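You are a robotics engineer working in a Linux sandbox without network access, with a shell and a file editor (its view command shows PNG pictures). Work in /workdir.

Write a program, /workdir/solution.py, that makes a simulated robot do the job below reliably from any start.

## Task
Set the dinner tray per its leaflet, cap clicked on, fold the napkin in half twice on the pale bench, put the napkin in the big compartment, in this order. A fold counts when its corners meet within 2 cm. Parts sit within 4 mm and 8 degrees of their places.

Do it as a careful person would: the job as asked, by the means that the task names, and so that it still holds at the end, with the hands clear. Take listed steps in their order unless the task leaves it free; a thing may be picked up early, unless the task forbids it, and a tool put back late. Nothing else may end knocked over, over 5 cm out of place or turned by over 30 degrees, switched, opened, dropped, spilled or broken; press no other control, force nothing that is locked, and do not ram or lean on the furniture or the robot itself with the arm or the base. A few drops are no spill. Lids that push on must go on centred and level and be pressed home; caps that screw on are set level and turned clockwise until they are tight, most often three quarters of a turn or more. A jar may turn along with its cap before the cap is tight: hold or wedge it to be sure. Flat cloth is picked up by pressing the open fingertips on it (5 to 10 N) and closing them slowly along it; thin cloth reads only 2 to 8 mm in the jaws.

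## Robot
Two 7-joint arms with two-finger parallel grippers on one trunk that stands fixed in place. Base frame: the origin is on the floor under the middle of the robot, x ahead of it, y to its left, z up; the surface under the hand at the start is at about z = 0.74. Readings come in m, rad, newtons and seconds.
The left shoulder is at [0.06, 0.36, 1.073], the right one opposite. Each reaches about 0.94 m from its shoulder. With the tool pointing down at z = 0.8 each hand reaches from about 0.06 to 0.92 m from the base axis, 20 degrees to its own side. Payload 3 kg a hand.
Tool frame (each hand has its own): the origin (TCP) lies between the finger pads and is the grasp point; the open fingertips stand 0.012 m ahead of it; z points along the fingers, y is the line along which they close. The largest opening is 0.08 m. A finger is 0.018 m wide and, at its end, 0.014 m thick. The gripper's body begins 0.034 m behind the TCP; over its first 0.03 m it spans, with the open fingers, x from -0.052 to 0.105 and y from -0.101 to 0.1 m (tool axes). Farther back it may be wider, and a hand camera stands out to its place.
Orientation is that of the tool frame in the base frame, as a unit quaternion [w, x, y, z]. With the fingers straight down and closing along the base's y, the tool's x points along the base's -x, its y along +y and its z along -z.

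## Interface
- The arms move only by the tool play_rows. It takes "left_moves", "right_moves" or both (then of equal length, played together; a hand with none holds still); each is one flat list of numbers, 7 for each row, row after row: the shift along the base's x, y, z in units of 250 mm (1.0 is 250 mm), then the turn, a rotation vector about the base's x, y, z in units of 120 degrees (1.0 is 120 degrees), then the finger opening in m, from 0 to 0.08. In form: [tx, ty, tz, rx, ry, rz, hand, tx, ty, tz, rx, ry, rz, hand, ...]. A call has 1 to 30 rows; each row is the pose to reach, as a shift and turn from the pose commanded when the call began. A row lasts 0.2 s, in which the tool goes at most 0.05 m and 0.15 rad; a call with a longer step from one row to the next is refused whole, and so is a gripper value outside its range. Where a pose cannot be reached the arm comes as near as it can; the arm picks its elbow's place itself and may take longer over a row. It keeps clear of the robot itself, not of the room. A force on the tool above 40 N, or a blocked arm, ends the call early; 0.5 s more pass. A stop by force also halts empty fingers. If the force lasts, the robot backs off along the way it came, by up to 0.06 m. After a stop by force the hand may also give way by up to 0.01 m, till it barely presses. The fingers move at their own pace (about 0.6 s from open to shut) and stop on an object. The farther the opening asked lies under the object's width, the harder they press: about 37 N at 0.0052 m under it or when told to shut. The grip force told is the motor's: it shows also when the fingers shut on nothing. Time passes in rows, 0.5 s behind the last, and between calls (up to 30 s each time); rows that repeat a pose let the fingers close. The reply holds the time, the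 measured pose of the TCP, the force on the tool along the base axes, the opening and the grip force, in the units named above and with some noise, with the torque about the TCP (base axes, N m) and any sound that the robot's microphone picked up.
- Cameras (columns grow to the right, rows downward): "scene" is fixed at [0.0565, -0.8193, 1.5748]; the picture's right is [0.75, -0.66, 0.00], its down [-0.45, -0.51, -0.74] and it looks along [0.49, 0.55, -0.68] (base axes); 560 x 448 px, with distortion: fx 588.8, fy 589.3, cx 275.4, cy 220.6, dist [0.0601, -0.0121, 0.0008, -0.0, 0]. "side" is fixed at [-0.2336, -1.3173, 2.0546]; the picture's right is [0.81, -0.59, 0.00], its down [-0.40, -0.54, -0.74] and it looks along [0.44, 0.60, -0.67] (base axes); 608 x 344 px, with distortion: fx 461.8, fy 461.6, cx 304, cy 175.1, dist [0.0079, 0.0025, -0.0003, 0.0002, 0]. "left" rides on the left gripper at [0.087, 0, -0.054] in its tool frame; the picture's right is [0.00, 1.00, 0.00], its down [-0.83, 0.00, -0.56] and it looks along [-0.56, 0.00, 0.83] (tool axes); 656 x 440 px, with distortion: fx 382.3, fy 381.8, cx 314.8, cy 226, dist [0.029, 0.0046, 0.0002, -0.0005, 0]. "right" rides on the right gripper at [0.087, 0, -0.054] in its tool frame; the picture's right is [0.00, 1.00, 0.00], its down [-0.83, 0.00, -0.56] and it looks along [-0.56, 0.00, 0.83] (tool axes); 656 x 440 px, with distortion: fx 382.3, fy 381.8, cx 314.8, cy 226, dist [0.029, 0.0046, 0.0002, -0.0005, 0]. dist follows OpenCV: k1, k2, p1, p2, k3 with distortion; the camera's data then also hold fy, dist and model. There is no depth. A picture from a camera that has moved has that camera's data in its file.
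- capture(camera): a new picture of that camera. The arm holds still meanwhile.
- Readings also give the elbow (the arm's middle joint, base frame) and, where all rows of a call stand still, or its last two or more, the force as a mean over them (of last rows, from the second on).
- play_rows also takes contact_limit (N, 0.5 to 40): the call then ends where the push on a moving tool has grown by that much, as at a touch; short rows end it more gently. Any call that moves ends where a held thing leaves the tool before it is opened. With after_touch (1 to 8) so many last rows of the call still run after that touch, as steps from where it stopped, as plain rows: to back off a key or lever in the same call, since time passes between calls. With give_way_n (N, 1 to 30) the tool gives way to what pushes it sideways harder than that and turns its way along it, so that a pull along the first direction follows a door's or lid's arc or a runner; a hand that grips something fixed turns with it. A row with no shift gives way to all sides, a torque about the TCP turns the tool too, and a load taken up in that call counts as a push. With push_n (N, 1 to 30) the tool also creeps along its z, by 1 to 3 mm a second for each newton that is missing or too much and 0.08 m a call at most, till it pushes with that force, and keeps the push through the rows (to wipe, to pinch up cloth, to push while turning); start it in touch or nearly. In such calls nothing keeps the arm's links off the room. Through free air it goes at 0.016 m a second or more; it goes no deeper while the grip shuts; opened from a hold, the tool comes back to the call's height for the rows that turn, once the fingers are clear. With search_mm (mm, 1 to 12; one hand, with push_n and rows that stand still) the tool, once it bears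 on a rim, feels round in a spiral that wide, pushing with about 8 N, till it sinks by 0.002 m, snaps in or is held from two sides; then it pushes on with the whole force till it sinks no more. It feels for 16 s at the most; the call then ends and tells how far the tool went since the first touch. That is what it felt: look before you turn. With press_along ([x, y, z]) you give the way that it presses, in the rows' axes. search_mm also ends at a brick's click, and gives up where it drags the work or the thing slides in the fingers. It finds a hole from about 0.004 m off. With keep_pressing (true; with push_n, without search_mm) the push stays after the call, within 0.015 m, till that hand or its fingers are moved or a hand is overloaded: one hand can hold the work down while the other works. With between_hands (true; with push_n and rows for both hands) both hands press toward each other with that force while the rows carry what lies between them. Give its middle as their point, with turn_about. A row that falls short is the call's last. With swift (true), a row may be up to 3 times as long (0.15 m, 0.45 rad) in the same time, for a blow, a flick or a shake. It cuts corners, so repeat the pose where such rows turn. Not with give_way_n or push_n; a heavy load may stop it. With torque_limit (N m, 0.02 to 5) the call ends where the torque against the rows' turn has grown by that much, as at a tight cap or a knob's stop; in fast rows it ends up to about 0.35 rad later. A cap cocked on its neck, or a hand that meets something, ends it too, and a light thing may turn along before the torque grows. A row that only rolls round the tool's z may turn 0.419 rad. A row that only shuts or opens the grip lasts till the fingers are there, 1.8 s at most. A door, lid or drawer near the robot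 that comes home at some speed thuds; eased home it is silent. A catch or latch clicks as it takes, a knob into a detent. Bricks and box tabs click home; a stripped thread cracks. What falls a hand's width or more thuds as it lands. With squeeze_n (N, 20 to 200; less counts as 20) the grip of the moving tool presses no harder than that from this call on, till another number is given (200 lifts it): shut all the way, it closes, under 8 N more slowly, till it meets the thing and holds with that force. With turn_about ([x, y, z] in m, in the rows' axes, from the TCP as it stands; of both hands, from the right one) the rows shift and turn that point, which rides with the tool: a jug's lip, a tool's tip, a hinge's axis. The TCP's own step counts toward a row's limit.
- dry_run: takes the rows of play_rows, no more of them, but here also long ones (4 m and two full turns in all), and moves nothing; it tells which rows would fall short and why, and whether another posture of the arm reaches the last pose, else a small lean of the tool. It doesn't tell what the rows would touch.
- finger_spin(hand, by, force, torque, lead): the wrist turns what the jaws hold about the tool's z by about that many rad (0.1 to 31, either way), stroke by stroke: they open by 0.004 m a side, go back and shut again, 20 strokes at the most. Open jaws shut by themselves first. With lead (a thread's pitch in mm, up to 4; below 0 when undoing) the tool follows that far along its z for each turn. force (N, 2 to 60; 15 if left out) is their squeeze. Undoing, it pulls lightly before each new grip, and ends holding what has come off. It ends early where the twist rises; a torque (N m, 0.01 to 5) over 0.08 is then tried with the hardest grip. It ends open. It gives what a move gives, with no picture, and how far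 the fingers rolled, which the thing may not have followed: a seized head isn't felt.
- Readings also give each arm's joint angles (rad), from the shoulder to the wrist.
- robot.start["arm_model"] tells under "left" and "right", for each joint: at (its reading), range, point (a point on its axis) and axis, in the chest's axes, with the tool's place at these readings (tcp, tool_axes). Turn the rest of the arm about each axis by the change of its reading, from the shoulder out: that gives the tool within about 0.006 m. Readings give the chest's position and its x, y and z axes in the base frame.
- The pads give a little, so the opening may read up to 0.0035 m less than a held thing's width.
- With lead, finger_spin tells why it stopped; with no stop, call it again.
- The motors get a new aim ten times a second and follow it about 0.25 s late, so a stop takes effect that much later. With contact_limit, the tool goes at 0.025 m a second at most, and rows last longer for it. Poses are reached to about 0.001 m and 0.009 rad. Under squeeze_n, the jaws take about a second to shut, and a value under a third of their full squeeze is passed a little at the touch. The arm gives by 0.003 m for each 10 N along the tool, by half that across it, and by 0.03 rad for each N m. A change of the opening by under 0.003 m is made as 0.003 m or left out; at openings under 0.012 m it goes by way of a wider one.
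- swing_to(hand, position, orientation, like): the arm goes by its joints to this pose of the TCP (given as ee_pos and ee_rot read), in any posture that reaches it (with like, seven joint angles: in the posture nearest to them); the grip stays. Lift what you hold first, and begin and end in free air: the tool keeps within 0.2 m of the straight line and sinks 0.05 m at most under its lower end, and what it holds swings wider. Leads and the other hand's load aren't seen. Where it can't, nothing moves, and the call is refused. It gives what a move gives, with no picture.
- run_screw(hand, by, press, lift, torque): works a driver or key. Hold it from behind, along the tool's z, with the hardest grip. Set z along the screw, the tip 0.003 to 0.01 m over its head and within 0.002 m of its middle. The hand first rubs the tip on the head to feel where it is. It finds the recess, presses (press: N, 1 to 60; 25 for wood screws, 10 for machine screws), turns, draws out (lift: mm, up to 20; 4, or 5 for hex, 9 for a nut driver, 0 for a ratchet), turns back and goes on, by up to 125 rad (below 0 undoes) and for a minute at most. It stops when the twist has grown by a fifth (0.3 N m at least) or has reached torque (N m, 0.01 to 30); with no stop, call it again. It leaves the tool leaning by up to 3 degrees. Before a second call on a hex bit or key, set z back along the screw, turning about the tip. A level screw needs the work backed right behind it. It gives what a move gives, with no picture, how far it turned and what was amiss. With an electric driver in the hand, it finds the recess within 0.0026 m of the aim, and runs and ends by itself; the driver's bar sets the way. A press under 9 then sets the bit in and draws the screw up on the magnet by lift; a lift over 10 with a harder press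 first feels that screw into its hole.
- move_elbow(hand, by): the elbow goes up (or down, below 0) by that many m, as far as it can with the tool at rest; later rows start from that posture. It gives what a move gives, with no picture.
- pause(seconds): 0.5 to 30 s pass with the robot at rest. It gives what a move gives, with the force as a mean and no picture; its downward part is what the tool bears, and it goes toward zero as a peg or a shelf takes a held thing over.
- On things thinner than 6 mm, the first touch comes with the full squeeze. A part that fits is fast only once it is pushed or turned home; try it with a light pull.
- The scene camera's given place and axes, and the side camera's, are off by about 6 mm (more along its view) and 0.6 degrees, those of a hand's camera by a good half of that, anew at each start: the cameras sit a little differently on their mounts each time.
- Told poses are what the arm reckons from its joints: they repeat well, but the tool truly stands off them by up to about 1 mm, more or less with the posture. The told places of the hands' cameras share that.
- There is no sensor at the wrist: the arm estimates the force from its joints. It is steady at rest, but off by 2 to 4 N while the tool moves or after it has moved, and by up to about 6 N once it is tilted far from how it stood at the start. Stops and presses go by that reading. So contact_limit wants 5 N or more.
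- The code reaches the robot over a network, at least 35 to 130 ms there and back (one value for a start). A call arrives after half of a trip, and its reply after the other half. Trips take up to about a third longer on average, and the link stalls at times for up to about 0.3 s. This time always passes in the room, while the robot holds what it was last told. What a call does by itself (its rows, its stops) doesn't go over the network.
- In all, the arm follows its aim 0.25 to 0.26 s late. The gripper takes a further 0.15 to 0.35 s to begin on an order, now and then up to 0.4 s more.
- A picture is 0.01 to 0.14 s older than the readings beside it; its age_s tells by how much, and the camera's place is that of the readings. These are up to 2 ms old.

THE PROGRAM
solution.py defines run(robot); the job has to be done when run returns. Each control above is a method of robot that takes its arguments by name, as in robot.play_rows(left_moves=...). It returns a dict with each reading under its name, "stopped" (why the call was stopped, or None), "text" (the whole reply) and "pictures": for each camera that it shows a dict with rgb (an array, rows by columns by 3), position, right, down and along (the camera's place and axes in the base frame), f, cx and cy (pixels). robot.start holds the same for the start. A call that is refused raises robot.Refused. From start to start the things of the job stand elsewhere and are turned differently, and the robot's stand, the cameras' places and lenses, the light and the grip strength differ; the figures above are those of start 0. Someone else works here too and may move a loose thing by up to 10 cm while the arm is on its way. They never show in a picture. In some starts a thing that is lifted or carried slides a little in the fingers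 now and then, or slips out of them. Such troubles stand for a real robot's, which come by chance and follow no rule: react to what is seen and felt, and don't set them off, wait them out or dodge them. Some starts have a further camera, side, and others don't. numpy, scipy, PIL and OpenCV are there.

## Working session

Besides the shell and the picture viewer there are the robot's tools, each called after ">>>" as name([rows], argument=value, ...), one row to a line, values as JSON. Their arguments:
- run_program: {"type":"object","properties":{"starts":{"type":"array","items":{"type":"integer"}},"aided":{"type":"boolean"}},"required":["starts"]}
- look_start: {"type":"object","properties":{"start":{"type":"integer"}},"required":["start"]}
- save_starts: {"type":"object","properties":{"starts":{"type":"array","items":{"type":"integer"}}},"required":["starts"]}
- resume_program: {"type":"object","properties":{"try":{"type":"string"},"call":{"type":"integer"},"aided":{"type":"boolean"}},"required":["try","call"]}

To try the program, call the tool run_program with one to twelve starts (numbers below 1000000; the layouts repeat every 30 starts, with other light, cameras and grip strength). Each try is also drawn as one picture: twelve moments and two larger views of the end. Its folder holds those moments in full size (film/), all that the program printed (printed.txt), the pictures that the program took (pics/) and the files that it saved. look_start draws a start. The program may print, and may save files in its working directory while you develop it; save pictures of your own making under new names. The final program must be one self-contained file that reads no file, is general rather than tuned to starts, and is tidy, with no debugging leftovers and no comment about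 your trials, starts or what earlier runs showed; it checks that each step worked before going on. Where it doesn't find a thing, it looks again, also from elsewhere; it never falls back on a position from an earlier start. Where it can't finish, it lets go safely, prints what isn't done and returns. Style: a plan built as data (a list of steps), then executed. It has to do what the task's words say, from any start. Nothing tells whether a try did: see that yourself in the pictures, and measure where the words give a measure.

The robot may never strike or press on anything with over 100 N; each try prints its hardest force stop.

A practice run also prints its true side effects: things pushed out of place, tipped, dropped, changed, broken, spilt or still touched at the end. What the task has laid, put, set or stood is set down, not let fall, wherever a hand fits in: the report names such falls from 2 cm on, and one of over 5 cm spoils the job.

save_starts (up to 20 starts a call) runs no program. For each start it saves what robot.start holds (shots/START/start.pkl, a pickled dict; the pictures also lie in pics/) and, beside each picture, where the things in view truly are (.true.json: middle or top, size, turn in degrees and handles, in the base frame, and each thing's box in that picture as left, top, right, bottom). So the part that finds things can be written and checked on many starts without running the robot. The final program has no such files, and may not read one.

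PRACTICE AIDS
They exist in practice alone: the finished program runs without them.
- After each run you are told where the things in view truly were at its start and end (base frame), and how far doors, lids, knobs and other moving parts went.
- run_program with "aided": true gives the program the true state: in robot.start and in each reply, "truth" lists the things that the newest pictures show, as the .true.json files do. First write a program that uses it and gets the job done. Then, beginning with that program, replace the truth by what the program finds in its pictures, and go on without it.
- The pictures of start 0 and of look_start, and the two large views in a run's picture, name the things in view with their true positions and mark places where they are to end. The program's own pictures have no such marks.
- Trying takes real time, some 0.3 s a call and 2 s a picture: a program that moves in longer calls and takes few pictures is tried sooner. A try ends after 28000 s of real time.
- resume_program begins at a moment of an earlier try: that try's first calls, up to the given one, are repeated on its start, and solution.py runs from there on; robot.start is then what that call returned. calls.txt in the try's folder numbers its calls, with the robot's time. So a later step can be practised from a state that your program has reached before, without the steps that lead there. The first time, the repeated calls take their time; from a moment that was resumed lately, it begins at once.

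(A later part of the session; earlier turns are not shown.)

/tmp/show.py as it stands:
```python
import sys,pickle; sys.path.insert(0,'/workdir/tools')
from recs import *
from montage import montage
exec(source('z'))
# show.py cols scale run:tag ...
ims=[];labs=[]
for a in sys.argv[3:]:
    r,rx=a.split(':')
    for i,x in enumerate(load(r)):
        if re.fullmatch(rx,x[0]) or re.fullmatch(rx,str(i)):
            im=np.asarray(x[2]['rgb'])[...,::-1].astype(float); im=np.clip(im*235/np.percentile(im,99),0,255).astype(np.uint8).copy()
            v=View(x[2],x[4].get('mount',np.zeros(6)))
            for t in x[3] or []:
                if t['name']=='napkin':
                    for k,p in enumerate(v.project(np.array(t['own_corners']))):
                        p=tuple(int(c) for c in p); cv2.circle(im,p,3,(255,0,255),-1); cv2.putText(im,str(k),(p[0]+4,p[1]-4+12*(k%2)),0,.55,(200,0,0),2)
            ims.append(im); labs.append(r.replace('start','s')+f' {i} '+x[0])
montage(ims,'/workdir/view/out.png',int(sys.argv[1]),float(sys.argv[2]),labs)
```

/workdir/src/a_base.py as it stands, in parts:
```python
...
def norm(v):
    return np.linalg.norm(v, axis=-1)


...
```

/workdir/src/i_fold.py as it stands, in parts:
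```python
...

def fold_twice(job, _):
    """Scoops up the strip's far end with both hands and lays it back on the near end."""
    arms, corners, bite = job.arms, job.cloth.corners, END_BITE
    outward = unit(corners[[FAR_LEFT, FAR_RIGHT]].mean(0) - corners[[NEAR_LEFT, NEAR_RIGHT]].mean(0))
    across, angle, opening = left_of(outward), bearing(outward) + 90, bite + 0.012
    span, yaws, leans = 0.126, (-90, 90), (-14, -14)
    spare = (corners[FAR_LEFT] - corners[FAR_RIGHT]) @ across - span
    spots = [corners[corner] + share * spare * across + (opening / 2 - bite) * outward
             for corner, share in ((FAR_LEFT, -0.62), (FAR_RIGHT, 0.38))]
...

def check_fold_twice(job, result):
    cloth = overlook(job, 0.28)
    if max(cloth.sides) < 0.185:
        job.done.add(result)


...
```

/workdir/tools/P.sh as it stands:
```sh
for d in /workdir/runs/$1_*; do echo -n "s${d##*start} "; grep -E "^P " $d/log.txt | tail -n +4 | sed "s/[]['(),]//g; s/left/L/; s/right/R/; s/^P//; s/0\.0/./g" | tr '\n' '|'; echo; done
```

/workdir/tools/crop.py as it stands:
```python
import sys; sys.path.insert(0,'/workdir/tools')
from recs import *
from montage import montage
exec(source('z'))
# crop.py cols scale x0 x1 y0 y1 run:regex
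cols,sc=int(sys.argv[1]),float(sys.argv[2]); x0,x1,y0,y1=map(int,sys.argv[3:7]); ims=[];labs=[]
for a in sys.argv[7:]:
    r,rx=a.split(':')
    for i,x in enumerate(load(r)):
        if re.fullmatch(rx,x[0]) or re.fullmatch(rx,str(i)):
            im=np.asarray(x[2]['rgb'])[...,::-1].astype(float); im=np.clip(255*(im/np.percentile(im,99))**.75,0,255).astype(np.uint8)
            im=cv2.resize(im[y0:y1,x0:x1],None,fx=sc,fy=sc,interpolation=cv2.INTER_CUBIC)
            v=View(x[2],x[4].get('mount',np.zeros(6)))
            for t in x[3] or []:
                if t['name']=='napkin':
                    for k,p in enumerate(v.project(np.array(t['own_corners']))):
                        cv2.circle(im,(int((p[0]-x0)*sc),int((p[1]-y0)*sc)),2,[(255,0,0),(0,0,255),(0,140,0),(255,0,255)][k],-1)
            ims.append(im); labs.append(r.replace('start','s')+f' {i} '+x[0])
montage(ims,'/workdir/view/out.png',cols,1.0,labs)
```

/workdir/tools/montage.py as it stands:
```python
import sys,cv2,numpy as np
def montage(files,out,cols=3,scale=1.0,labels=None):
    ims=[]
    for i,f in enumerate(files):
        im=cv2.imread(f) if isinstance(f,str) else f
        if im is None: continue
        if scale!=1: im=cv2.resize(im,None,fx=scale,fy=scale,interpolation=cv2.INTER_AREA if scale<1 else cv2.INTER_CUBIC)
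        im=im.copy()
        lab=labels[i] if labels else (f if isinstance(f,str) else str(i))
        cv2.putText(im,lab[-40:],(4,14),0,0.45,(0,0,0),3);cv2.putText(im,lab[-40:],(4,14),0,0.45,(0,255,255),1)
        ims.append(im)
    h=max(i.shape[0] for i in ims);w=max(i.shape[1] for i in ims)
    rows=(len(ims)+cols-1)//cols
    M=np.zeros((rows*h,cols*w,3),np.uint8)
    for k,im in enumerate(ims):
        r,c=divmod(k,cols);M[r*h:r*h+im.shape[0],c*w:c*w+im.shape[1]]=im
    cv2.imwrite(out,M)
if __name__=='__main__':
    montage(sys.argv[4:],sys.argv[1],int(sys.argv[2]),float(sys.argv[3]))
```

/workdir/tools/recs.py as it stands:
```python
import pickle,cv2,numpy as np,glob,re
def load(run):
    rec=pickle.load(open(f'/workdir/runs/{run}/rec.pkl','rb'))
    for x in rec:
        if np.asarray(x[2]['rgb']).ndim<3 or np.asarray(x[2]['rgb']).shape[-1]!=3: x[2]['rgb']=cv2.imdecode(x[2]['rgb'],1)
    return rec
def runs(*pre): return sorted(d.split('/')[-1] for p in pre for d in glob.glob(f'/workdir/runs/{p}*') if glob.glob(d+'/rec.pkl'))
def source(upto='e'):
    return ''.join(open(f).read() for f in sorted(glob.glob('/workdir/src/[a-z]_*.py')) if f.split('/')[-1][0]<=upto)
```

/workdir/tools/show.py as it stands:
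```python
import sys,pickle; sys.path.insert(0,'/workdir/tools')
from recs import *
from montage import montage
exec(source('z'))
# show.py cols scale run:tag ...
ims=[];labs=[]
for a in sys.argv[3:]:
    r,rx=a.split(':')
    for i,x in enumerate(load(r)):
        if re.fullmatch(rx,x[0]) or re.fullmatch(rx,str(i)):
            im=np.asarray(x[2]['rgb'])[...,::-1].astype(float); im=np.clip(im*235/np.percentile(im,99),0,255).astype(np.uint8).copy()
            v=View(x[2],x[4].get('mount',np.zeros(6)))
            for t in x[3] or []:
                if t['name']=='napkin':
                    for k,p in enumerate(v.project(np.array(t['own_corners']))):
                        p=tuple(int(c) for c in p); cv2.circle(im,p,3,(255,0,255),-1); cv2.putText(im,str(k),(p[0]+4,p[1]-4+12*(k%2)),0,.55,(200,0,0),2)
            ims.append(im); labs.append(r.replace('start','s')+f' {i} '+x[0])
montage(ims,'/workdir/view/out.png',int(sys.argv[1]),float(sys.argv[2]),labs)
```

```bash
cd /workdir; cat dev/harness.py | head -80; sed -n 1,200p src/c_view.py | head -110
```

```text
# ================= dev harness
import sys,pickle,time,os,traceback
sys.path.insert(0,'/workdir/dev')
from dbg import Spy, quiet, start_no
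REC=[]; SPY=[None]
def truth(name):
    return [t for t in SPY[0].truth or [] if t['name']==name]
_look=Job.look
def _rec_look(self,hand,waypoint=None,tag=None):
    v=_look(self,hand,waypoint); r=SPY[0]; f=sys._getframe(1)
    tag=tag or f.f_code.co_name
    pic=dict(r.pic['pictures'][hand]); pic['rgb']=cv2.imencode('.png',np.asarray(pic['rgb']))[1]
    REC.append((tag,hand,pic,r.pic.get('truth'),dict({k:v for k,v in r.last.items() if k.startswith(('left','right'))},call=r.n,mount=self.mount[hand],cast=self.cast[hand])))
    print('LOOK',len(REC)-1,tag,hand)
    v.truth=r.pic.get('truth'); v.index=len(REC)-1
    return v
Job.look=_rec_look
def harness(body):
    def run(robot):
        quiet(); SPY[0]=Spy(robot)
        try: body(SPY[0])
        except Exception: print(traceback.format_exc())
        finally: pickle.dump(REC,open('rec.pkl','wb'))
    return run
def preset(n):
    """marks the first n seats as done after the survey"""
    s0=globals()['survey']
    def s(job):
        job.tray=None
        s0(job)
        for st in PLAN[1:1+n]: job.offsets[st.result]=np.zeros(2); job.done.add(st.result); job.loose[st.result.part]=[]
    globals()['survey']=s
# ---------------------------------------------------------------- pictures

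BENCH_TINT = np.array([0.12, -0.23])        # log(R/G) and log(B/G) of the pale bench in neutral light
FINGER_ROW = 350                            # the fingers show from this row down


def ramp(value, low, high):
    return np.clip((value - low) / (high - low), 0, 1)


class View:
    """A hand camera's picture. mount corrects the camera's place and axes, cast its colours."""

    def __init__(self, picture, mount=np.zeros(6), cast=np.zeros(2), opening=0.0):
        self.finger_gap = 1700 * opening
        self.told = (np.array(picture["position"], float),
                     Rotation.from_matrix(np.array([picture["right"], picture["down"], picture["along"]]).T))
        self.f = np.array([picture["f"], picture.get("fy", picture["f"])], float)
        self.centre = np.array([picture["cx"], picture["cy"]], float)
        self.dist = np.array(picture.get("dist", np.zeros(5)), float)
        self.rgb = np.asarray(picture["rgb"])
        smooth = cv2.GaussianBlur(self.rgb.astype(np.float32), (0, 0), 0.8)
        self.tone = np.sqrt(smooth / 255)
        level = np.log(smooth + 6)
        self.red = level[..., 0] - level[..., 1] - np.float32(cast[0])
        self.blue = level[..., 2] - level[..., 1] - np.float32(cast[1])
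        self.light = level[..., 1] - np.percentile(level[::4, ::4, 1], 90).astype(np.float32)
        self._mount(mount)

    def _mount(self, mount):
        position, rotation = self.told
        self.origin = position + rotation.apply(mount[:3])
        self.axes = (rotation * Rotation.from_rotvec(mount[3:])).as_matrix()

    def remounted(self, mount):
        other = copy.copy(self)
        other._mount(mount)
        return other

    def colour_cast(self):
        """How far the bench's tint in this picture lies from its tint in neutral light."""
        tints = np.stack([self.red, self.blue], -1)[self.light > -0.35] - BENCH_TINT
        cast = np.zeros(2)
        for reach in (0.16, 0.08, 0.05):
            near = tints[norm(tints - cast) < reach]
            cast = np.median(near, 0) if len(near) > 2000 else cast
        return cast

    def project(self, points):
        q = (np.asarray(points, float) - self.origin) @ self.axes
        depth = np.maximum(q[..., 2], 1e-3)
        x, y = np.clip(q[..., 0] / depth, -1.6, 1.6), np.clip(q[..., 1] / depth, -1.6, 1.6)
        k1, k2, p1, p2, k3 = self.dist
        r2 = x * x + y * y
        radial = 1 + r2 * (k1 + r2 * (k2 + r2 * k3))
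        u = x * radial + 2 * p1 * x * y + p2 * (r2 + 2 * x * x)
        v = y * radial + p1 * (r2 + 2 * y * y) + 2 * p2 * x * y
        return np.stack([u, v], -1) * self.f + self.centre

    def on_plane(self, pixels, z):
        """Where the rays through these pixels meet the height z."""
        matrix = np.array([[self.f[0], 0, self.centre[0]], [0, self.f[1], self.centre[1]], [0, 0, 1]])
        flat = cv2.undistortPoints(np.asarray(pixels, float).reshape(-1, 1, 2), matrix, self.dist).reshape(-1, 2)
        rays = np.column_stack([flat, np.ones(len(flat))]) @ self.axes.T
        return (self.origin + rays * ((z - self.origin[2]) / np.minimum(rays[:, 2], -0.05))[:, None])[:, :2]

    def shows(self, pixels, margin=3):
        u, v = pixels[..., 0], pixels[..., 1]
        last_row = np.where(np.abs(u - self.centre[0]) < self.finger_gap - margin, len(self.rgb) - 1, FINGER_ROW)
        return (u > margin) & (u < self.rgb.shape[1] - 1 - margin) & (v > margin) & (v < last_row - margin)

    @staticmethod
    def sample(image, pixels):
        count = pixels.size // 2
        rows = np.resize(pixels.astype(np.float32), (count // 1000 + 1, 1000, 2))
        values = cv2.remap(np.asarray(image, np.float32), rows, None, cv2.INTER_LINEAR, borderMode=cv2.BORDER_REPLICATE)
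        return values.reshape(rows.size // 2, -1)[:count].reshape(pixels.shape[:-1] + image.shape[2:])

    def from_above(self, image, grid, z):
        """An image's values on a grid of bench points at the height z, 0 where they are out of the picture."""
        pixels = self.project(at(grid, z))
        return self.sample(image, pixels) * self.shows(pixels)

    def grain(self):
        """The structure tensor: how strongly the picture changes along u and v."""
        du, dv = (cv2.Sobel(self.tone, cv2.CV_32F, *order) / 8 for order in ((1, 0), (0, 1)))
        tensor = np.dstack([np.sum(a * b, -1) for a, b in ((du, du), (du, dv), (dv, dv))])
        return cv2.GaussianBlur(tensor, (0, 0), 1.1)

    def traced(self, points, tangents):
        """How well edges run along all strokes of each outline (outline, stroke, point, xyz), from 0 to 1."""
        pixels = self.project(points)
        u, v = np.moveaxis(unit(self.project(points + 1e-4 * tangents) - pixels), -1, 0)
        uu, uv, vv = np.moveaxis(self.sample(self.grain, pixels), -1, 0)
        along = np.abs(uu * u * u + 2 * uv * u * v + vv * v * v)
        clear = ramp(np.sqrt(np.abs(uu + vv - along)) - 1.3 * np.sqrt(along), 0.001, 0.012)
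        drawn = u * u + v * v > 0.5
        shown = drawn & self.shows(pixels)
        counts = shown.sum(-1)
        strokes = np.log(0.1 + 0.9 * np.sum(clear * shown, -1) / np.maximum(counts, 1))
        whole = np.exp(np.sum(strokes * counts, -1) / np.maximum(counts.sum(-1), 1))
        return whole * np.minimum(1, counts.sum(-1) / (0.75 * drawn.sum((-1, -2))))

    def edges(self, points, tangents, reach, image):
        """Looks across a model's outline for edges, up to reach pixels off.

        Gives the edges' pixels, their normals, and their contrast (0 where out of the picture)."""
        pixels = self.project(points)
        normals = left_of(unit(self.project(points + 1e-4 * tangents) - pixels))
```

```bash
cd /workdir; cat > tools/hem.py <<'E'
import sys,re,glob,ast,numpy as np
# hem.py run : per start, strip length left free while held (true c0/c1 - hands), corner offsets from the tips, F2 result
for d in sorted(glob.glob(f'/workdir/runs/{sys.argv[1]}_*')):
    L=open(d+'/log.txt').read().split('\n'); step=''; rows=[]; hands=None; P=None
    for i,l in enumerate(L):
        if l.startswith('STEP'): step=l.split(' call')[0].split()[-1]
        m=re.search(r'l\[\d+\] (\[.*?\]).*?o=([\d.]+).*r\[\d+\] (\[.*?\]).*?o=([\d.]+)',l)
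        if m: hands=np.array([ast.literal_eval(m[1]),ast.literal_eval(m[3])])*1000; op=(float(m[2]),float(m[4]))
        if l.startswith('N [[') and step in('fold_twice','check_fold_twice'):
            C=np.array(ast.literal_eval(l[2:l.index(']]')+2])); rows.append((step,C,hands,op))
    f=[r for r in rows if r[0]=='fold_twice']; c=[r for r in rows if r[0]!='fold_twice']
    if len(f)<3 or not c: continue
    _,C,H,op=f[-1]; E=c[-1][1]
    print(d[-3:].replace('t',' '),'x %.0f'%H[0,0],'free-hand',(C[:2,0].mean()-H[0,0]).round(),'y',(C[0,1]-H[0,1]).round(),'c2,c3 from tips',(C[2:]-H[0]+(0,0,12)).round().astype(int).tolist(),'op',np.round(np.array(op)*1000,1),'moved',(E[0]-C[0])[:2],'F2',(E[2:]-E[0]).tolist())
E
python3 tools/hem.py 107; python3 tools/hem.py 106
```

```text
 32 x 492 free-hand -80.0 y 39.0 c2,c3 from tips [[2, 7, -4], [2, 16, -2]] op [5.5 9.6] moved [0 3] F2 [[19, -12, 20], [13, -4, 14]]
 42 x 463 free-hand -56.0 y 33.0 c2,c3 from tips [[1, 6, 0], [1, 13, 11]] op [2.9 2.6] moved [-1  2] F2 [[60, -16, 11], [32, 3, 1]]
 43 x 540 free-hand -59.0 y 52.0 c2,c3 from tips [[0, 11, -3], [0, 19, 4]] op [3.4 7.5] moved [-45 -15] F2 [[56, 10, 3], [71, -1, 4]]
 45 x 541 free-hand -204.0 y 22.0 c2,c3 from tips [[1, -13, 2], [1, 15, 7]] op [2.8 2.8] moved [153  17] F2 [[75, -56, 3], [42, -42, 5]]
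 50 x 590 free-hand -57.0 y 38.0 c2,c3 from tips [[0, 6, -2], [0, 13, 7]] op [2.7 3.1] moved [-2 -1] F2 [[46, -10, 4], [31, -3, 9]]
 52 x 547 free-hand -78.0 y 34.0 c2,c3 from tips [[0, 6, -4], [1, 16, -4]] op [4.  8.9] moved [0 0] F2 [[6, 4, 15], [-2, 11, 7]]
 53 x 542 free-hand -57.0 y 36.0 c2,c3 from tips [[0, 3, -1], [0, 11, 10]] op [2.9 3.3] moved [-1 -1] F2 [[80, -23, 4], [80, -14, 8]]
 54 x 543 free-hand -64.0 y 43.0 c2,c3 from tips [[5, -1, -1], [6, 15, -2]] op [10.4  3.1] moved [0 0] F2 [[48, 1, 8], [43, 9, 9]]
 55 x 546 free-hand -79.0 y 42.0 c2,c3 from tips [[1, 8, -4], [1, 16, -2]] op [ 4.3 10.9] moved [0 0] F2 [[17, 1, 21], [13, 8, 21]]
 32 x 516 free-hand -75.0 y 36.0 c2,c3 from tips [[2, 7, -2], [3, 15, -1]] op [3.8 4.1] moved [-1 -2] F2 [[33, 3, 4], [15, 3, 7]]
 40 x 558 free-hand -77.0 y 34.0 c2,c3 from tips [[1, 10, -4], [1, 15, 0]] op [3.6 3.3] moved [1 1] F2 [[13, 3, 8], [-3, 3, 15]]
 42 x 500 free-hand -74.0 y 25.0 c2,c3 from tips [[2, 8, -5], [1, 16, -3]] op [5.3 5.8] moved [-4  0] F2 [[20, 9, 15], [5, 20, 5]]
 43 x 545 free-hand -61.0 y 32.0 c2,c3 from tips [[0, -3, 0], [0, 19, 7]] op [2.3 2.9] moved [-2 -1] F2 [[36, 10, 3], [19, 18, 14]]
 44 x 554 free-hand -76.0 y 28.0 c2,c3 from tips [[1, 10, -3], [2, 18, -2]] op [3.  4.6] moved [0 0] F2 [[12, 2, 8], [6, 4, 10]]
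 45 x 553 free-hand -76.0 y 29.0 c2,c3 from tips [[1, 10, -3], [2, 16, -1]] op [3.1 4. ] moved [0 1] F2 [[0, 5, 5], [-9, 6, 11]]
 46 x 554 free-hand -78.0 y 42.0 c2,c3 from tips [[1, 8, -4], [1, 16, -1]] op [3.2 8.4] moved [ 0 -1] F2 [[44, 5, 20], [9, 12, 22]]
 47 x 517 free-hand -82.0 y 31.0 c2,c3 from tips [[0, 5, -3], [1, 14, -2]] op [3.4 2.9] moved [0 0] F2 [[14, 3, 8], [11, 9, 4]]
 48 x 549 free-hand -76.0 y 46.0 c2,c3 from tips [[1, 11, -4], [1, 17, 0]] op [4.8 8.2] moved [-3 -2] F2 [[33, 7, 22], [9, 18, 6]]
 49 x 551 free-hand -75.0 y 39.0 c2,c3 from tips [[2, 5, -4], [2, 14, -1]] op [5.  3.2] moved [-1  0] F2 [[10, 3, 11], [7, 8, 9]]
 54 x 528 free-hand -65.0 y -10.0 c2,c3 from tips [[1, 5, -4], [2, 15, -2]] op [3.2 2.2] moved [0 0] F2 [[6, 7, 12], [6, 15, 6]]
```

```bash
cd /workdir; grep -n -E "^(STEP|LOOK|C |N )" runs/107_start41/log.txt | sed -n '14,60p' | cut -c1-170; echo; grep -E "^(STEP|LOOK|C |N )|fell|refus|Refus" runs/107_start51/log.txt | sed -n '22,40p' | cut -c1-170;  grep -E "^(STEP|LOOK|C |N )|fell|refus|Refus" runs/107_start44/log.txt | sed -n '22,40p' | cut -c1-170
```

```text
42:C take_edge True 0.225 [[591, 330], [596, 187], [750, 194], [760, 330]] [143, 155, 136, 169]
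43:N [[613,327,741],[594,187,741],[751,198,741],[734,344,741]] open 0.25 d01 141 d23 147 d03 122 d12 157 d02 189 d13 210
47:LOOK 11 take_edge right
48:C spread True 0.095 [[594, 297], [592, 187], [695, 168], [689, 250]] [109, 105, 82, 106]
49:N [[613,327,741],[594,187,741],[751,198,741],[734,344,741]] open 0.25 d01 141 d23 147 d03 122 d12 157 d02 189 d13 210
59:LOOK 12 take_edge left
60:C spread False 0.277 [[555, 325], [634, 126], [757, 237], [744, 339]] [214, 166, 102, 190]
61:N [[566,329,741],[595,50,771],[772,209,741],[755,338,741]] open 0.44 d01 282 d23 130 d03 189 d12 240 d02 238 d13 331
72:STEP spread the napkin on the bench check_spread call 45
76:LOOK 13 see_napkin right
77:C overlook False 0.852 [[354, -54], [340, -340], [653, -371], [648, -41]] [286, 314, 331, 294]
78:N [[363,-53,741],[339,-345,742],[652,-371,741],[639,-50,741]] open 0.9 d01 293 d23 321 d03 276 d12 314 d02 430 d13 421
81:LOOK 14 see_napkin right
82:C overlook True 0.851 [[353, -54], [340, -340], [654, -372], [641, -50]] [285, 315, 322, 289]
83:N [[363,-53,741],[339,-345,742],[652,-371,741],[639,-50,741]] open 0.9 d01 293 d23 321 d03 276 d12 314 d02 430 d13 421
84:STEP smooth the napkin smooth call 50
92:STEP smooth the napkin check_smooth call 57
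96:LOOK 15 see_napkin right
97:C overlook True 0.886 [[327, -55], [318, -359], [635, -363], [622, -43]] [304, 317, 320, 295]
98:N [[338,-51,741],[316,-358,741],[635,-362,741],[620,-43,741]] open 0.93 d01 308 d23 319 d03 282 d12 319 d02 430 d13 438
99:STEP smooth the napkin smooth call 60
109:STEP smooth the napkin check_smooth call 69
113:LOOK 16 see_napkin right
114:C overlook True 0.900 [[300, -59], [302, -367], [619, -361], [599, -42]] [307, 318, 320, 300]
115:N [[312,-55,741],[298,-365,741],[618,-360,741],[597,-42,741]] open 0.95 d01 310 d23 319 d03 285 d12 320 d02 432 d13 440
116:STEP fold the napkin in half fold_once call 72
134:STEP fold the napkin in half check_fold_once call 88
138:LOOK 17 see_napkin right
139:C overlook False 0.815 [[298, -105], [322, -384], [636, -336], [596, -50]] [280, 317, 288, 303]
140:N [[313,-100,741],[320,-383,741],[635,-337,741],[587,-57,741]] open 0.86 d01 283 d23 284 d03 277 d12 318 d02 400 d13 421
143:LOOK 18 see_napkin right
144:C overlook True 0.815 [[298, -105], [323, -384], [636, -338], [588, -57]] [281, 317, 285, 294]
145:N [[313,-100,741],[320,-383,741],[635,-337,741],[587,-57,741]] open 0.86 d01 283 d23 284 d03 277 d12 318 d02 400 d13 421

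STEP spread the napkin on the bench check_spread call 45
LOOK 13 see_napkin right
C overlook False 0.900 [[340, -52], [344, -349], [664, -353], [636, -32]] [297, 319, 322, 297]
N [[343,-55,741],[348,-352,741],[665,-351,741],[635,-31,741]] open 0.95 d01 297 d23 321 d03 293 d12 317 d02 437 d13 431
LOOK 14 see_napkin right
C overlook False 0.900 [[341, -53], [344, -348], [662, -353], [635, -31]] [295, 318, 323, 295]
N [[343,-55,741],[348,-352,741],[665,-351,741],[635,-31,741]] open 0.95 d01 297 d23 321 d03 293 d12 317 d02 437 d13 431
LOOK 15 see_napkin right
C overlook False 0.900 [[340, -52], [345, -348], [665, -353], [635, -31]] [296, 320, 323, 296]
N [[343,-55,741],[348,-352,741],[665,-351,741],[635,-31,741]] open 0.95 d01 297 d23 321 d03 293 d12 317 d02 437 d13 431
LOOK 16 see_napkin right
C overlook False 0.899 [[341, -52], [346, -348], [663, -353], [636, -32]] [295, 317, 322, 296]
N [[343,-55,741],[348,-352,741],[665,-351,741],[635,-31,741]] open 0.95 d01 297 d23 321 d03 293 d12 317 d02 437 d13 431
STEP spread the napkin on the bench check_spread call 57
LOOK 17 see_napkin right
C overlook False 0.898 [[341, -52], [345, -349], [660, -353], [636, -32]] [297, 315, 322, 296]
N [[343,-55,741],[348,-352,741],[665,-351,741],[635,-31,741]] open 0.95 d01 297 d23 321 d03 293 d12 317 d02 437 d13 431
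LOOK 18 see_napkin right
C overlook False 0.899 [[341, -52], [345, -348], [663, -353], [636, -32]] [296, 318, 322, 296]
STEP spread the napkin on the bench check_spread call 43
LOOK 13 see_napkin right
C overlook True 0.742 [[348, -58], [345, -355], [639, -328], [640, -73]] [296, 295, 256, 292]
N [[361,-55,741],[343,-348,743],[610,-265,742],[640,-72,741]] open 0.78 d01 294 d23 195 d03 280 d12 280 d02 326 d13 405
STEP spread the napkin on the bench spread call 46
LOOK 14 see_napkin left
LOOK 15 see_napkin left
STEP spread the napkin on the bench check_spread call 54
LOOK 16 see_napkin right
C overlook True 0.743 [[349, -59], [345, -355], [639, -328], [641, -73]] [296, 295, 255, 292]
N [[361,-55,741],[343,-348,743],[610,-265,742],[640,-72,741]] open 0.78 d01 294 d23 195 d03 280 d12 280 d02 326 d13 405
```

```bash
cd /workdir; python3 tools/show.py 3 0.75 107_start41:14 107_start41:15 107_start41:16 107_start51:14 107_start44:13 107_start43:13
```

```text
(no output)
```

View /workdir/view/out.png

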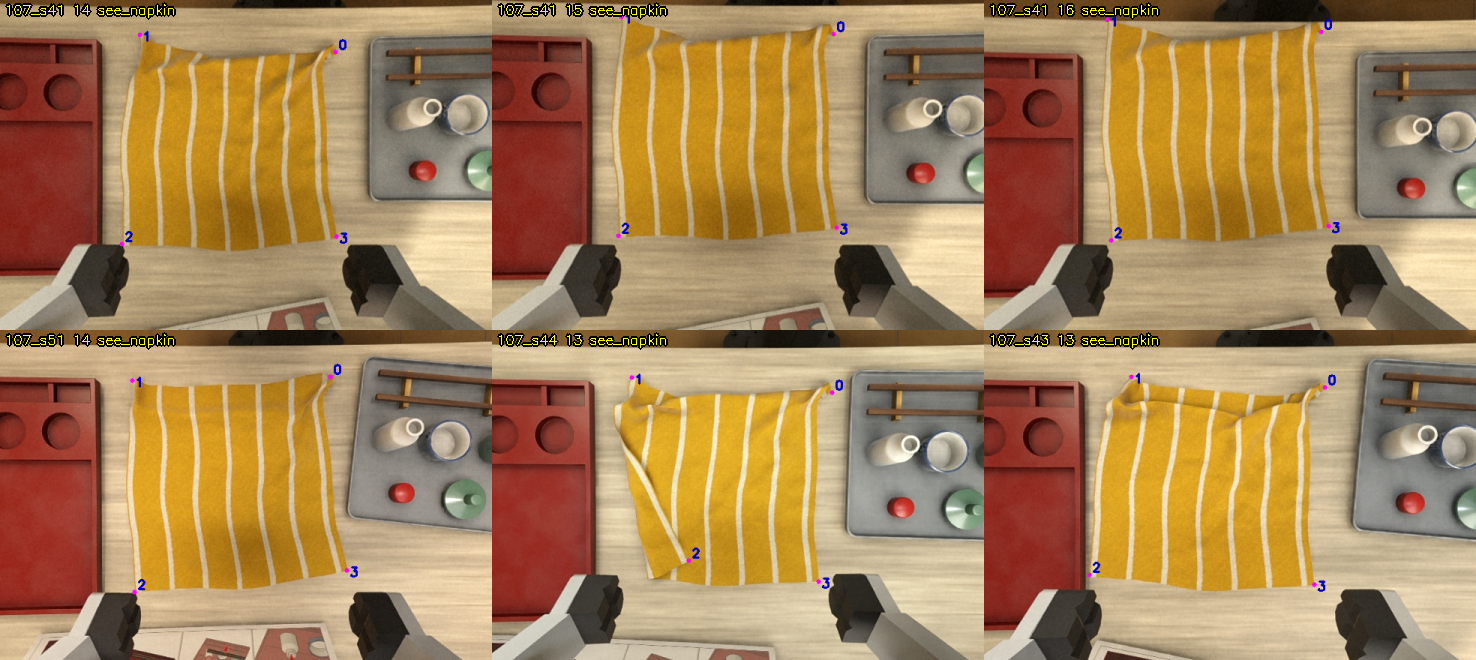

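```bash
cd /workdir; for s in 32 52 55 42 43 50 53 54; do echo -n "107_start$s:$(grep -E '^LOOK .* left_sees' runs/107_start$s/log.txt | sed -n 2p | cut -d' ' -f2) "; done > /tmp/a; cat /tmp/a; python3 tools/crop.py 4 1.4 190 440 200 440 $(cat /tmp/a)
```

```text
107_start32:18 107_start52:18 107_start55:18 107_start42:17 107_start43:17 107_start50:18 107_start53:18 107_start54:18 
```

View /workdir/view/out.png

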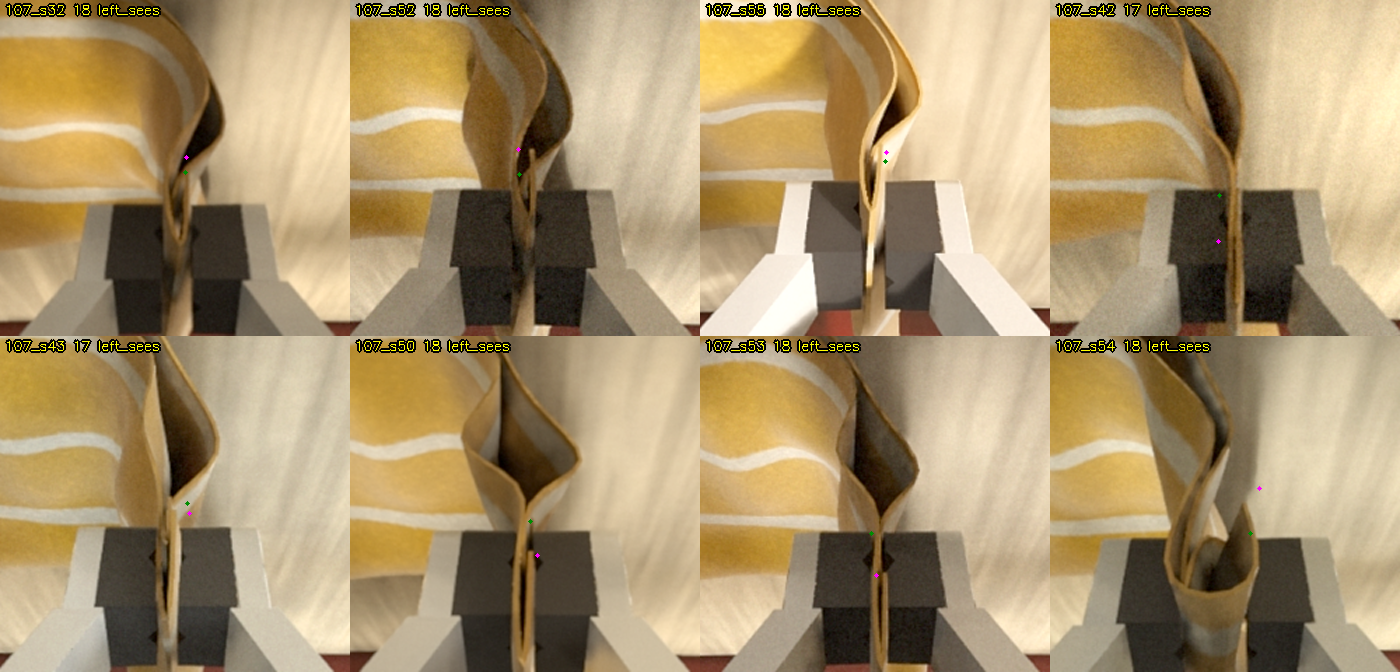

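```bash
cd /workdir; cat tools/c0.py; python3 tools/c0.py 106; python3 tools/c0.py 107;  python3 tools/zoom.py 6 60 2 0 107_start41:12 107_start43:12 107_start44:12 107_start42:12 107_start51:12 107_start52:12 107_start41:14 107_start43:13 107_start44:13 107_start42:13 107_start51:14 107_start52:13
```

```text
import sys,re,glob,numpy as np
# true corner -> pinch spot for both hands of the spread
for pre in sys.argv[1:]:
  for d in sorted(glob.glob(f'/workdir/runs/{pre}*/log.txt'),key=lambda d:int(d.split('start')[-1].split('/')[0])):
    out=[];C=None;on=False
    for l in open(d):
        if l.startswith('STEP'): on='spread call' in l and 'check' not in l; chk='check_spread' in l
        if l.startswith('N [['):
            C=np.array(eval(l.split()[1]))
            if chk: out.append('laid '+l.split()[3]+str((C[3]-C[2])[:2]).replace('  ',' ')); break
        m=on and 'push_n' in l and re.search(r'([lr])\[\d+\] (\[[^]]*\]).* o=([\d.]+)',l)
        if m:
            p=np.array(eval(m[2]))[:2]*1000; k=int(m[1]=='r'); v=p-C[k,:2]
            out.append(f"{m[1]} {v.round().astype(int)} r{np.hypot(*v):.0f} b{np.degrees(np.arctan2(v[1],v[0])):.0f} o{m[3][3:]}"+(f" c0 {C[0]} edge {np.degrees(np.arctan2(*(C[1]-C[0])[1::-1])):.0f}" if not k else ''))
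    print(d.split('/')[-2].replace('start','s'),' | '.join(out))
106_s32 r [19 23] r30 b50 o046 | l [ 12 -20] r24 b-60 o036 c0 [572 320 741] edge -85 | laid 0.93[ -8 319]
106_s40 r [16 24] r29 b56 o023 | l [ 10 -20] r22 b-62 o053 c0 [572 327 741] edge -84 | laid 0.93[-11 321]
106_s42 r [18 23] r29 b51 o024 | l [ 15 -15] r21 b-45 o019 c0 [563 318 741] edge -82 | laid 0.88[ 3 320]
106_s43 r [18 23] r29 b52 o021 | l [  4 -17] r18 b-75 o036 c0 [577 333 741] edge -87 | laid 0.93[-10 321]
106_s44 r [18 20] r27 b48 o019 | l [ 10 -21] r23 b-65 o019 c0 [565 314 741] edge -83 | laid 0.91[ 19 321]
106_s45 r [16 22] r27 b54 o019 | l [ 13 -26] r29 b-64 o05 c0 [556 325 741] edge -82 | laid 0.93[-18 320]
106_s46 r [17 23] r29 b53 o019 | l [  4 -16] r17 b-75 o022 c0 [578 335 741] edge -86 | laid 0.94[-23 320]
106_s47 r [20 23] r31 b49 o021 | l [ 17 -20] r26 b-50 o021 c0 [536 323 741] edge -78 | laid 0.95[-15 321]
106_s48 r [16 21] r27 b53 o02 | l [  8 -16] r18 b-63 o02 c0 [562 338 741] edge -83 | laid 0.95[-19 322]
106_s49 r [16 23] r28 b55 o05 | l [  8 -17] r19 b-64 o04 c0 [574 334 741] edge -85 | laid 0.94[-19 322]
106_s50 r [16 21] r27 b53 o02 | l [  9 -13] r16 b-54 o02 c0 [607 389 741] edge -81 | laid 0.15[-15 71]
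106_s54 r [20 23] r30 b50 o043 | l [ 10 -20] r22 b-64 o022 c0 [551 321 741] edge -82 | laid 0.93[ -6 321]
107_s32 r [19 23] r30 b51 o022 | l [ 12 -21] r24 b-61 o022 c0 [571 325 741] edge -85 | laid 0.94[ -7 321]
107_s41 r [18 22] r29 b51 o042 | l [ 13 -19] r23 b-55 o027 c0 [566 329 741] edge -84 | laid 0.9[-13 321]
107_s42 r [18 23] r29 b52 o019 | l [ 17 -15] r23 b-41 o061 c0 [546 332 741] edge -79 | laid 0.89[ 18 318]
107_s43 r [17 22] r27 b52 o049 | l [  6 -16] r17 b-70 o047 c0 [567 315 741] edge -83 | laid 0.87[ 13 321]
107_s44 r [18 20] r27 b47 o022 | l [ 13 -18] r23 b-54 o022 c0 [524 297 741] edge -73 | laid 0.78[ 30 193]
107_s45 r [18 24] r30 b53 o019 | l [ 10 -25] r27 b-68 o019 c0 [563 325 741] edge -83 | laid 0.95[-15 320]
107_s50 r [16 21] r26 b53 o02 | l [  8 -12] r15 b-55 o02 c0 [607 388 741] edge -81 | laid 0.91[-30 320]
107_s51 r [16 23] r28 b56 o021 | l [ 12 -20] r23 b-60 o021 c0 [571 333 741] edge -83 | laid 0.95[-30 320]
107_s52 r [18 25] r31 b54 o024 | l [ 16 -16] r23 b-43 o067 c0 [542 316 741] edge -79 | laid 0.95[ -8 321]
107_s53 r [17 23] r28 b53 o048 | l [ 15 -17] r23 b-48 o092 c0 [539 323 741] edge -78 | laid 0.94[-27 320]
107_s54 r [20 20] r28 b44 o021 | l [ 11 -20] r23 b-62 o024 c0 [550 326 741] edge -82 | laid 0.91[ -5 321]
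107_s55 r [19 24] r30 b51 o02 | l [  7 -19] r20 b-70 o02 c0 [574 316 741] edge -86 | laid 0.93[ -1 321]
```

View /workdir/view/out.png

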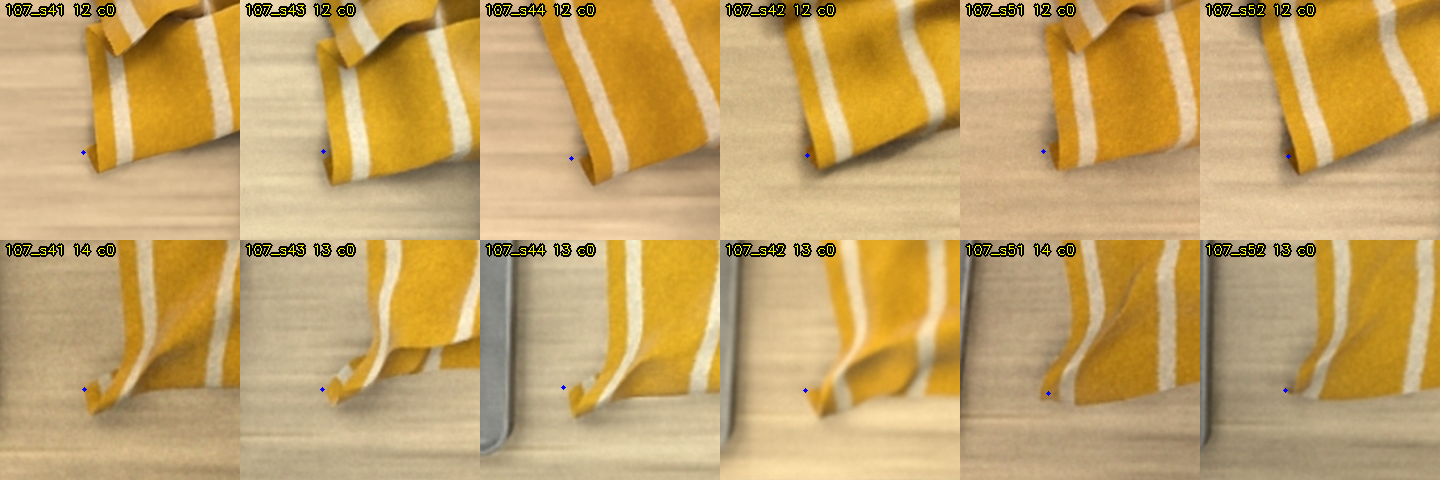

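```bash
cd /workdir; cat > /tmp/th.py <<'E'
import sys,re,glob,ast,numpy as np
for d in sorted(glob.glob('/workdir/runs/10[67]_*')):
    step='';seen=[];cor=None;T=None
    for l in open(d+'/log.txt'):
        if l.startswith('STEP'): step=l.split(' call')[0].split()[-1]
        m=re.search(r'l\[\d+\] (\[.*?\])',l)
        if m: H=np.array(ast.literal_eval(m[1]))*1000
        if step=='check_fold_once' and l.startswith('C overlook'): cor=np.array(ast.literal_eval(l[l.index('[['):l.index(']]')+2]))
        if step=='fold_twice' and l.startswith('N [['): T=np.array(ast.literal_eval(l[2:l.index(']]')+2]))
        if step=='fold_twice' and l.startswith('C left sees'): seen.append((np.array([float(v) for v in l.split('[')[1].split(']')[0].split()])*1000,H,T))
    if len(seen)<3: continue
    err=seen[0][0]-cor[3]; free=seen[2][0]-err; H,T=seen[2][1:]
    print(d[-11:], 'meas',(free-H[:2]).round(),'true',(T[0,:2]-H[:2]).round(),T[0,2],(T[1,:2]-H[:2]).round(),'err',err.round(),'len',np.linalg.norm(cor[3]-cor[0]).round())
E
python3 /tmp/th.py
```

```text
106_start32 meas [-74.  32.] true [-76.  36.] 749 [-74.  22.] err [-1. -7.] len 304.0
106_start40 meas [-82.  32.] true [-80.  34.] 750 [-75.  24.] err [ 2. -2.] len 325.0
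106_start42 meas [ 65. -29.] true [-233.   18.] 729 [-231.    6.] err [4. 5.] len 295.0
106_start43 meas [8. 2.] true [-298.   12.] 742 [-293.    4.] err [-3.  6.] len 324.0
106_start44 meas [-84.  26.] true [-80.  28.] 744 [-72.  22.] err [-2.  1.] len 325.0
106_start45 meas [-82.  28.] true [-77.  29.] 749 [-75.  25.] err [-3. -3.] len 325.0
106_start46 meas [-77.  41.] true [-79.  42.] 741 [-77.  26.] err [-1.  6.] len 322.0
106_start47 meas [-88.  33.] true [-85.  31.] 741 [-79.  21.] err [ 2. -1.] len 305.0
106_start48 meas [-82.  45.] true [-77.  46.] 741 [-75.  34.] err [2. 8.] len 321.0
106_start49 meas [-79.  39.] true [-76.  39.] 744 [-74.  28.] err [2. 4.] len 321.0
106_start54 meas [17.  8.] true [-295.    6.] 741 [-294.   -0.] err [-4.  4.] len 317.0
107_start32 meas [-79.  40.] true [-82.  39.] 741 [-78.  28.] err [-2. -6.] len 287.0
107_start42 meas [-57.  34.] true [-58.  33.] 741 [-54.  24.] err [3. 1.] len 267.0
107_start43 meas [-63.  50.] true [-60.  52.] 741 [-58.  41.] err [-1.  4.] len 316.0
107_start45 meas [14.  9.] true [-283.   12.] 741 [-280.    3.] err [-3. -4.] len 322.0
107_start50 meas [-65.  35.] true [-60.  38.] 746 [-54.  26.] err [2. 8.] len 324.0
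107_start52 meas [-81.  34.] true [-81.  34.] 741 [-75.  24.] err [2. 3.] len 321.0
107_start53 meas [-59.  33.] true [-58.  36.] 743 [-56.  26.] err [2. 1.] len 318.0
107_start54 meas [-65.  42.] true [-65.  43.] 741 [-62.  35.] err [-4.  3.] len 323.0
107_start55 meas [-80.  42.] true [-82.  42.] 741 [-77.  33.] err [-2. -0.] len 322.0
```

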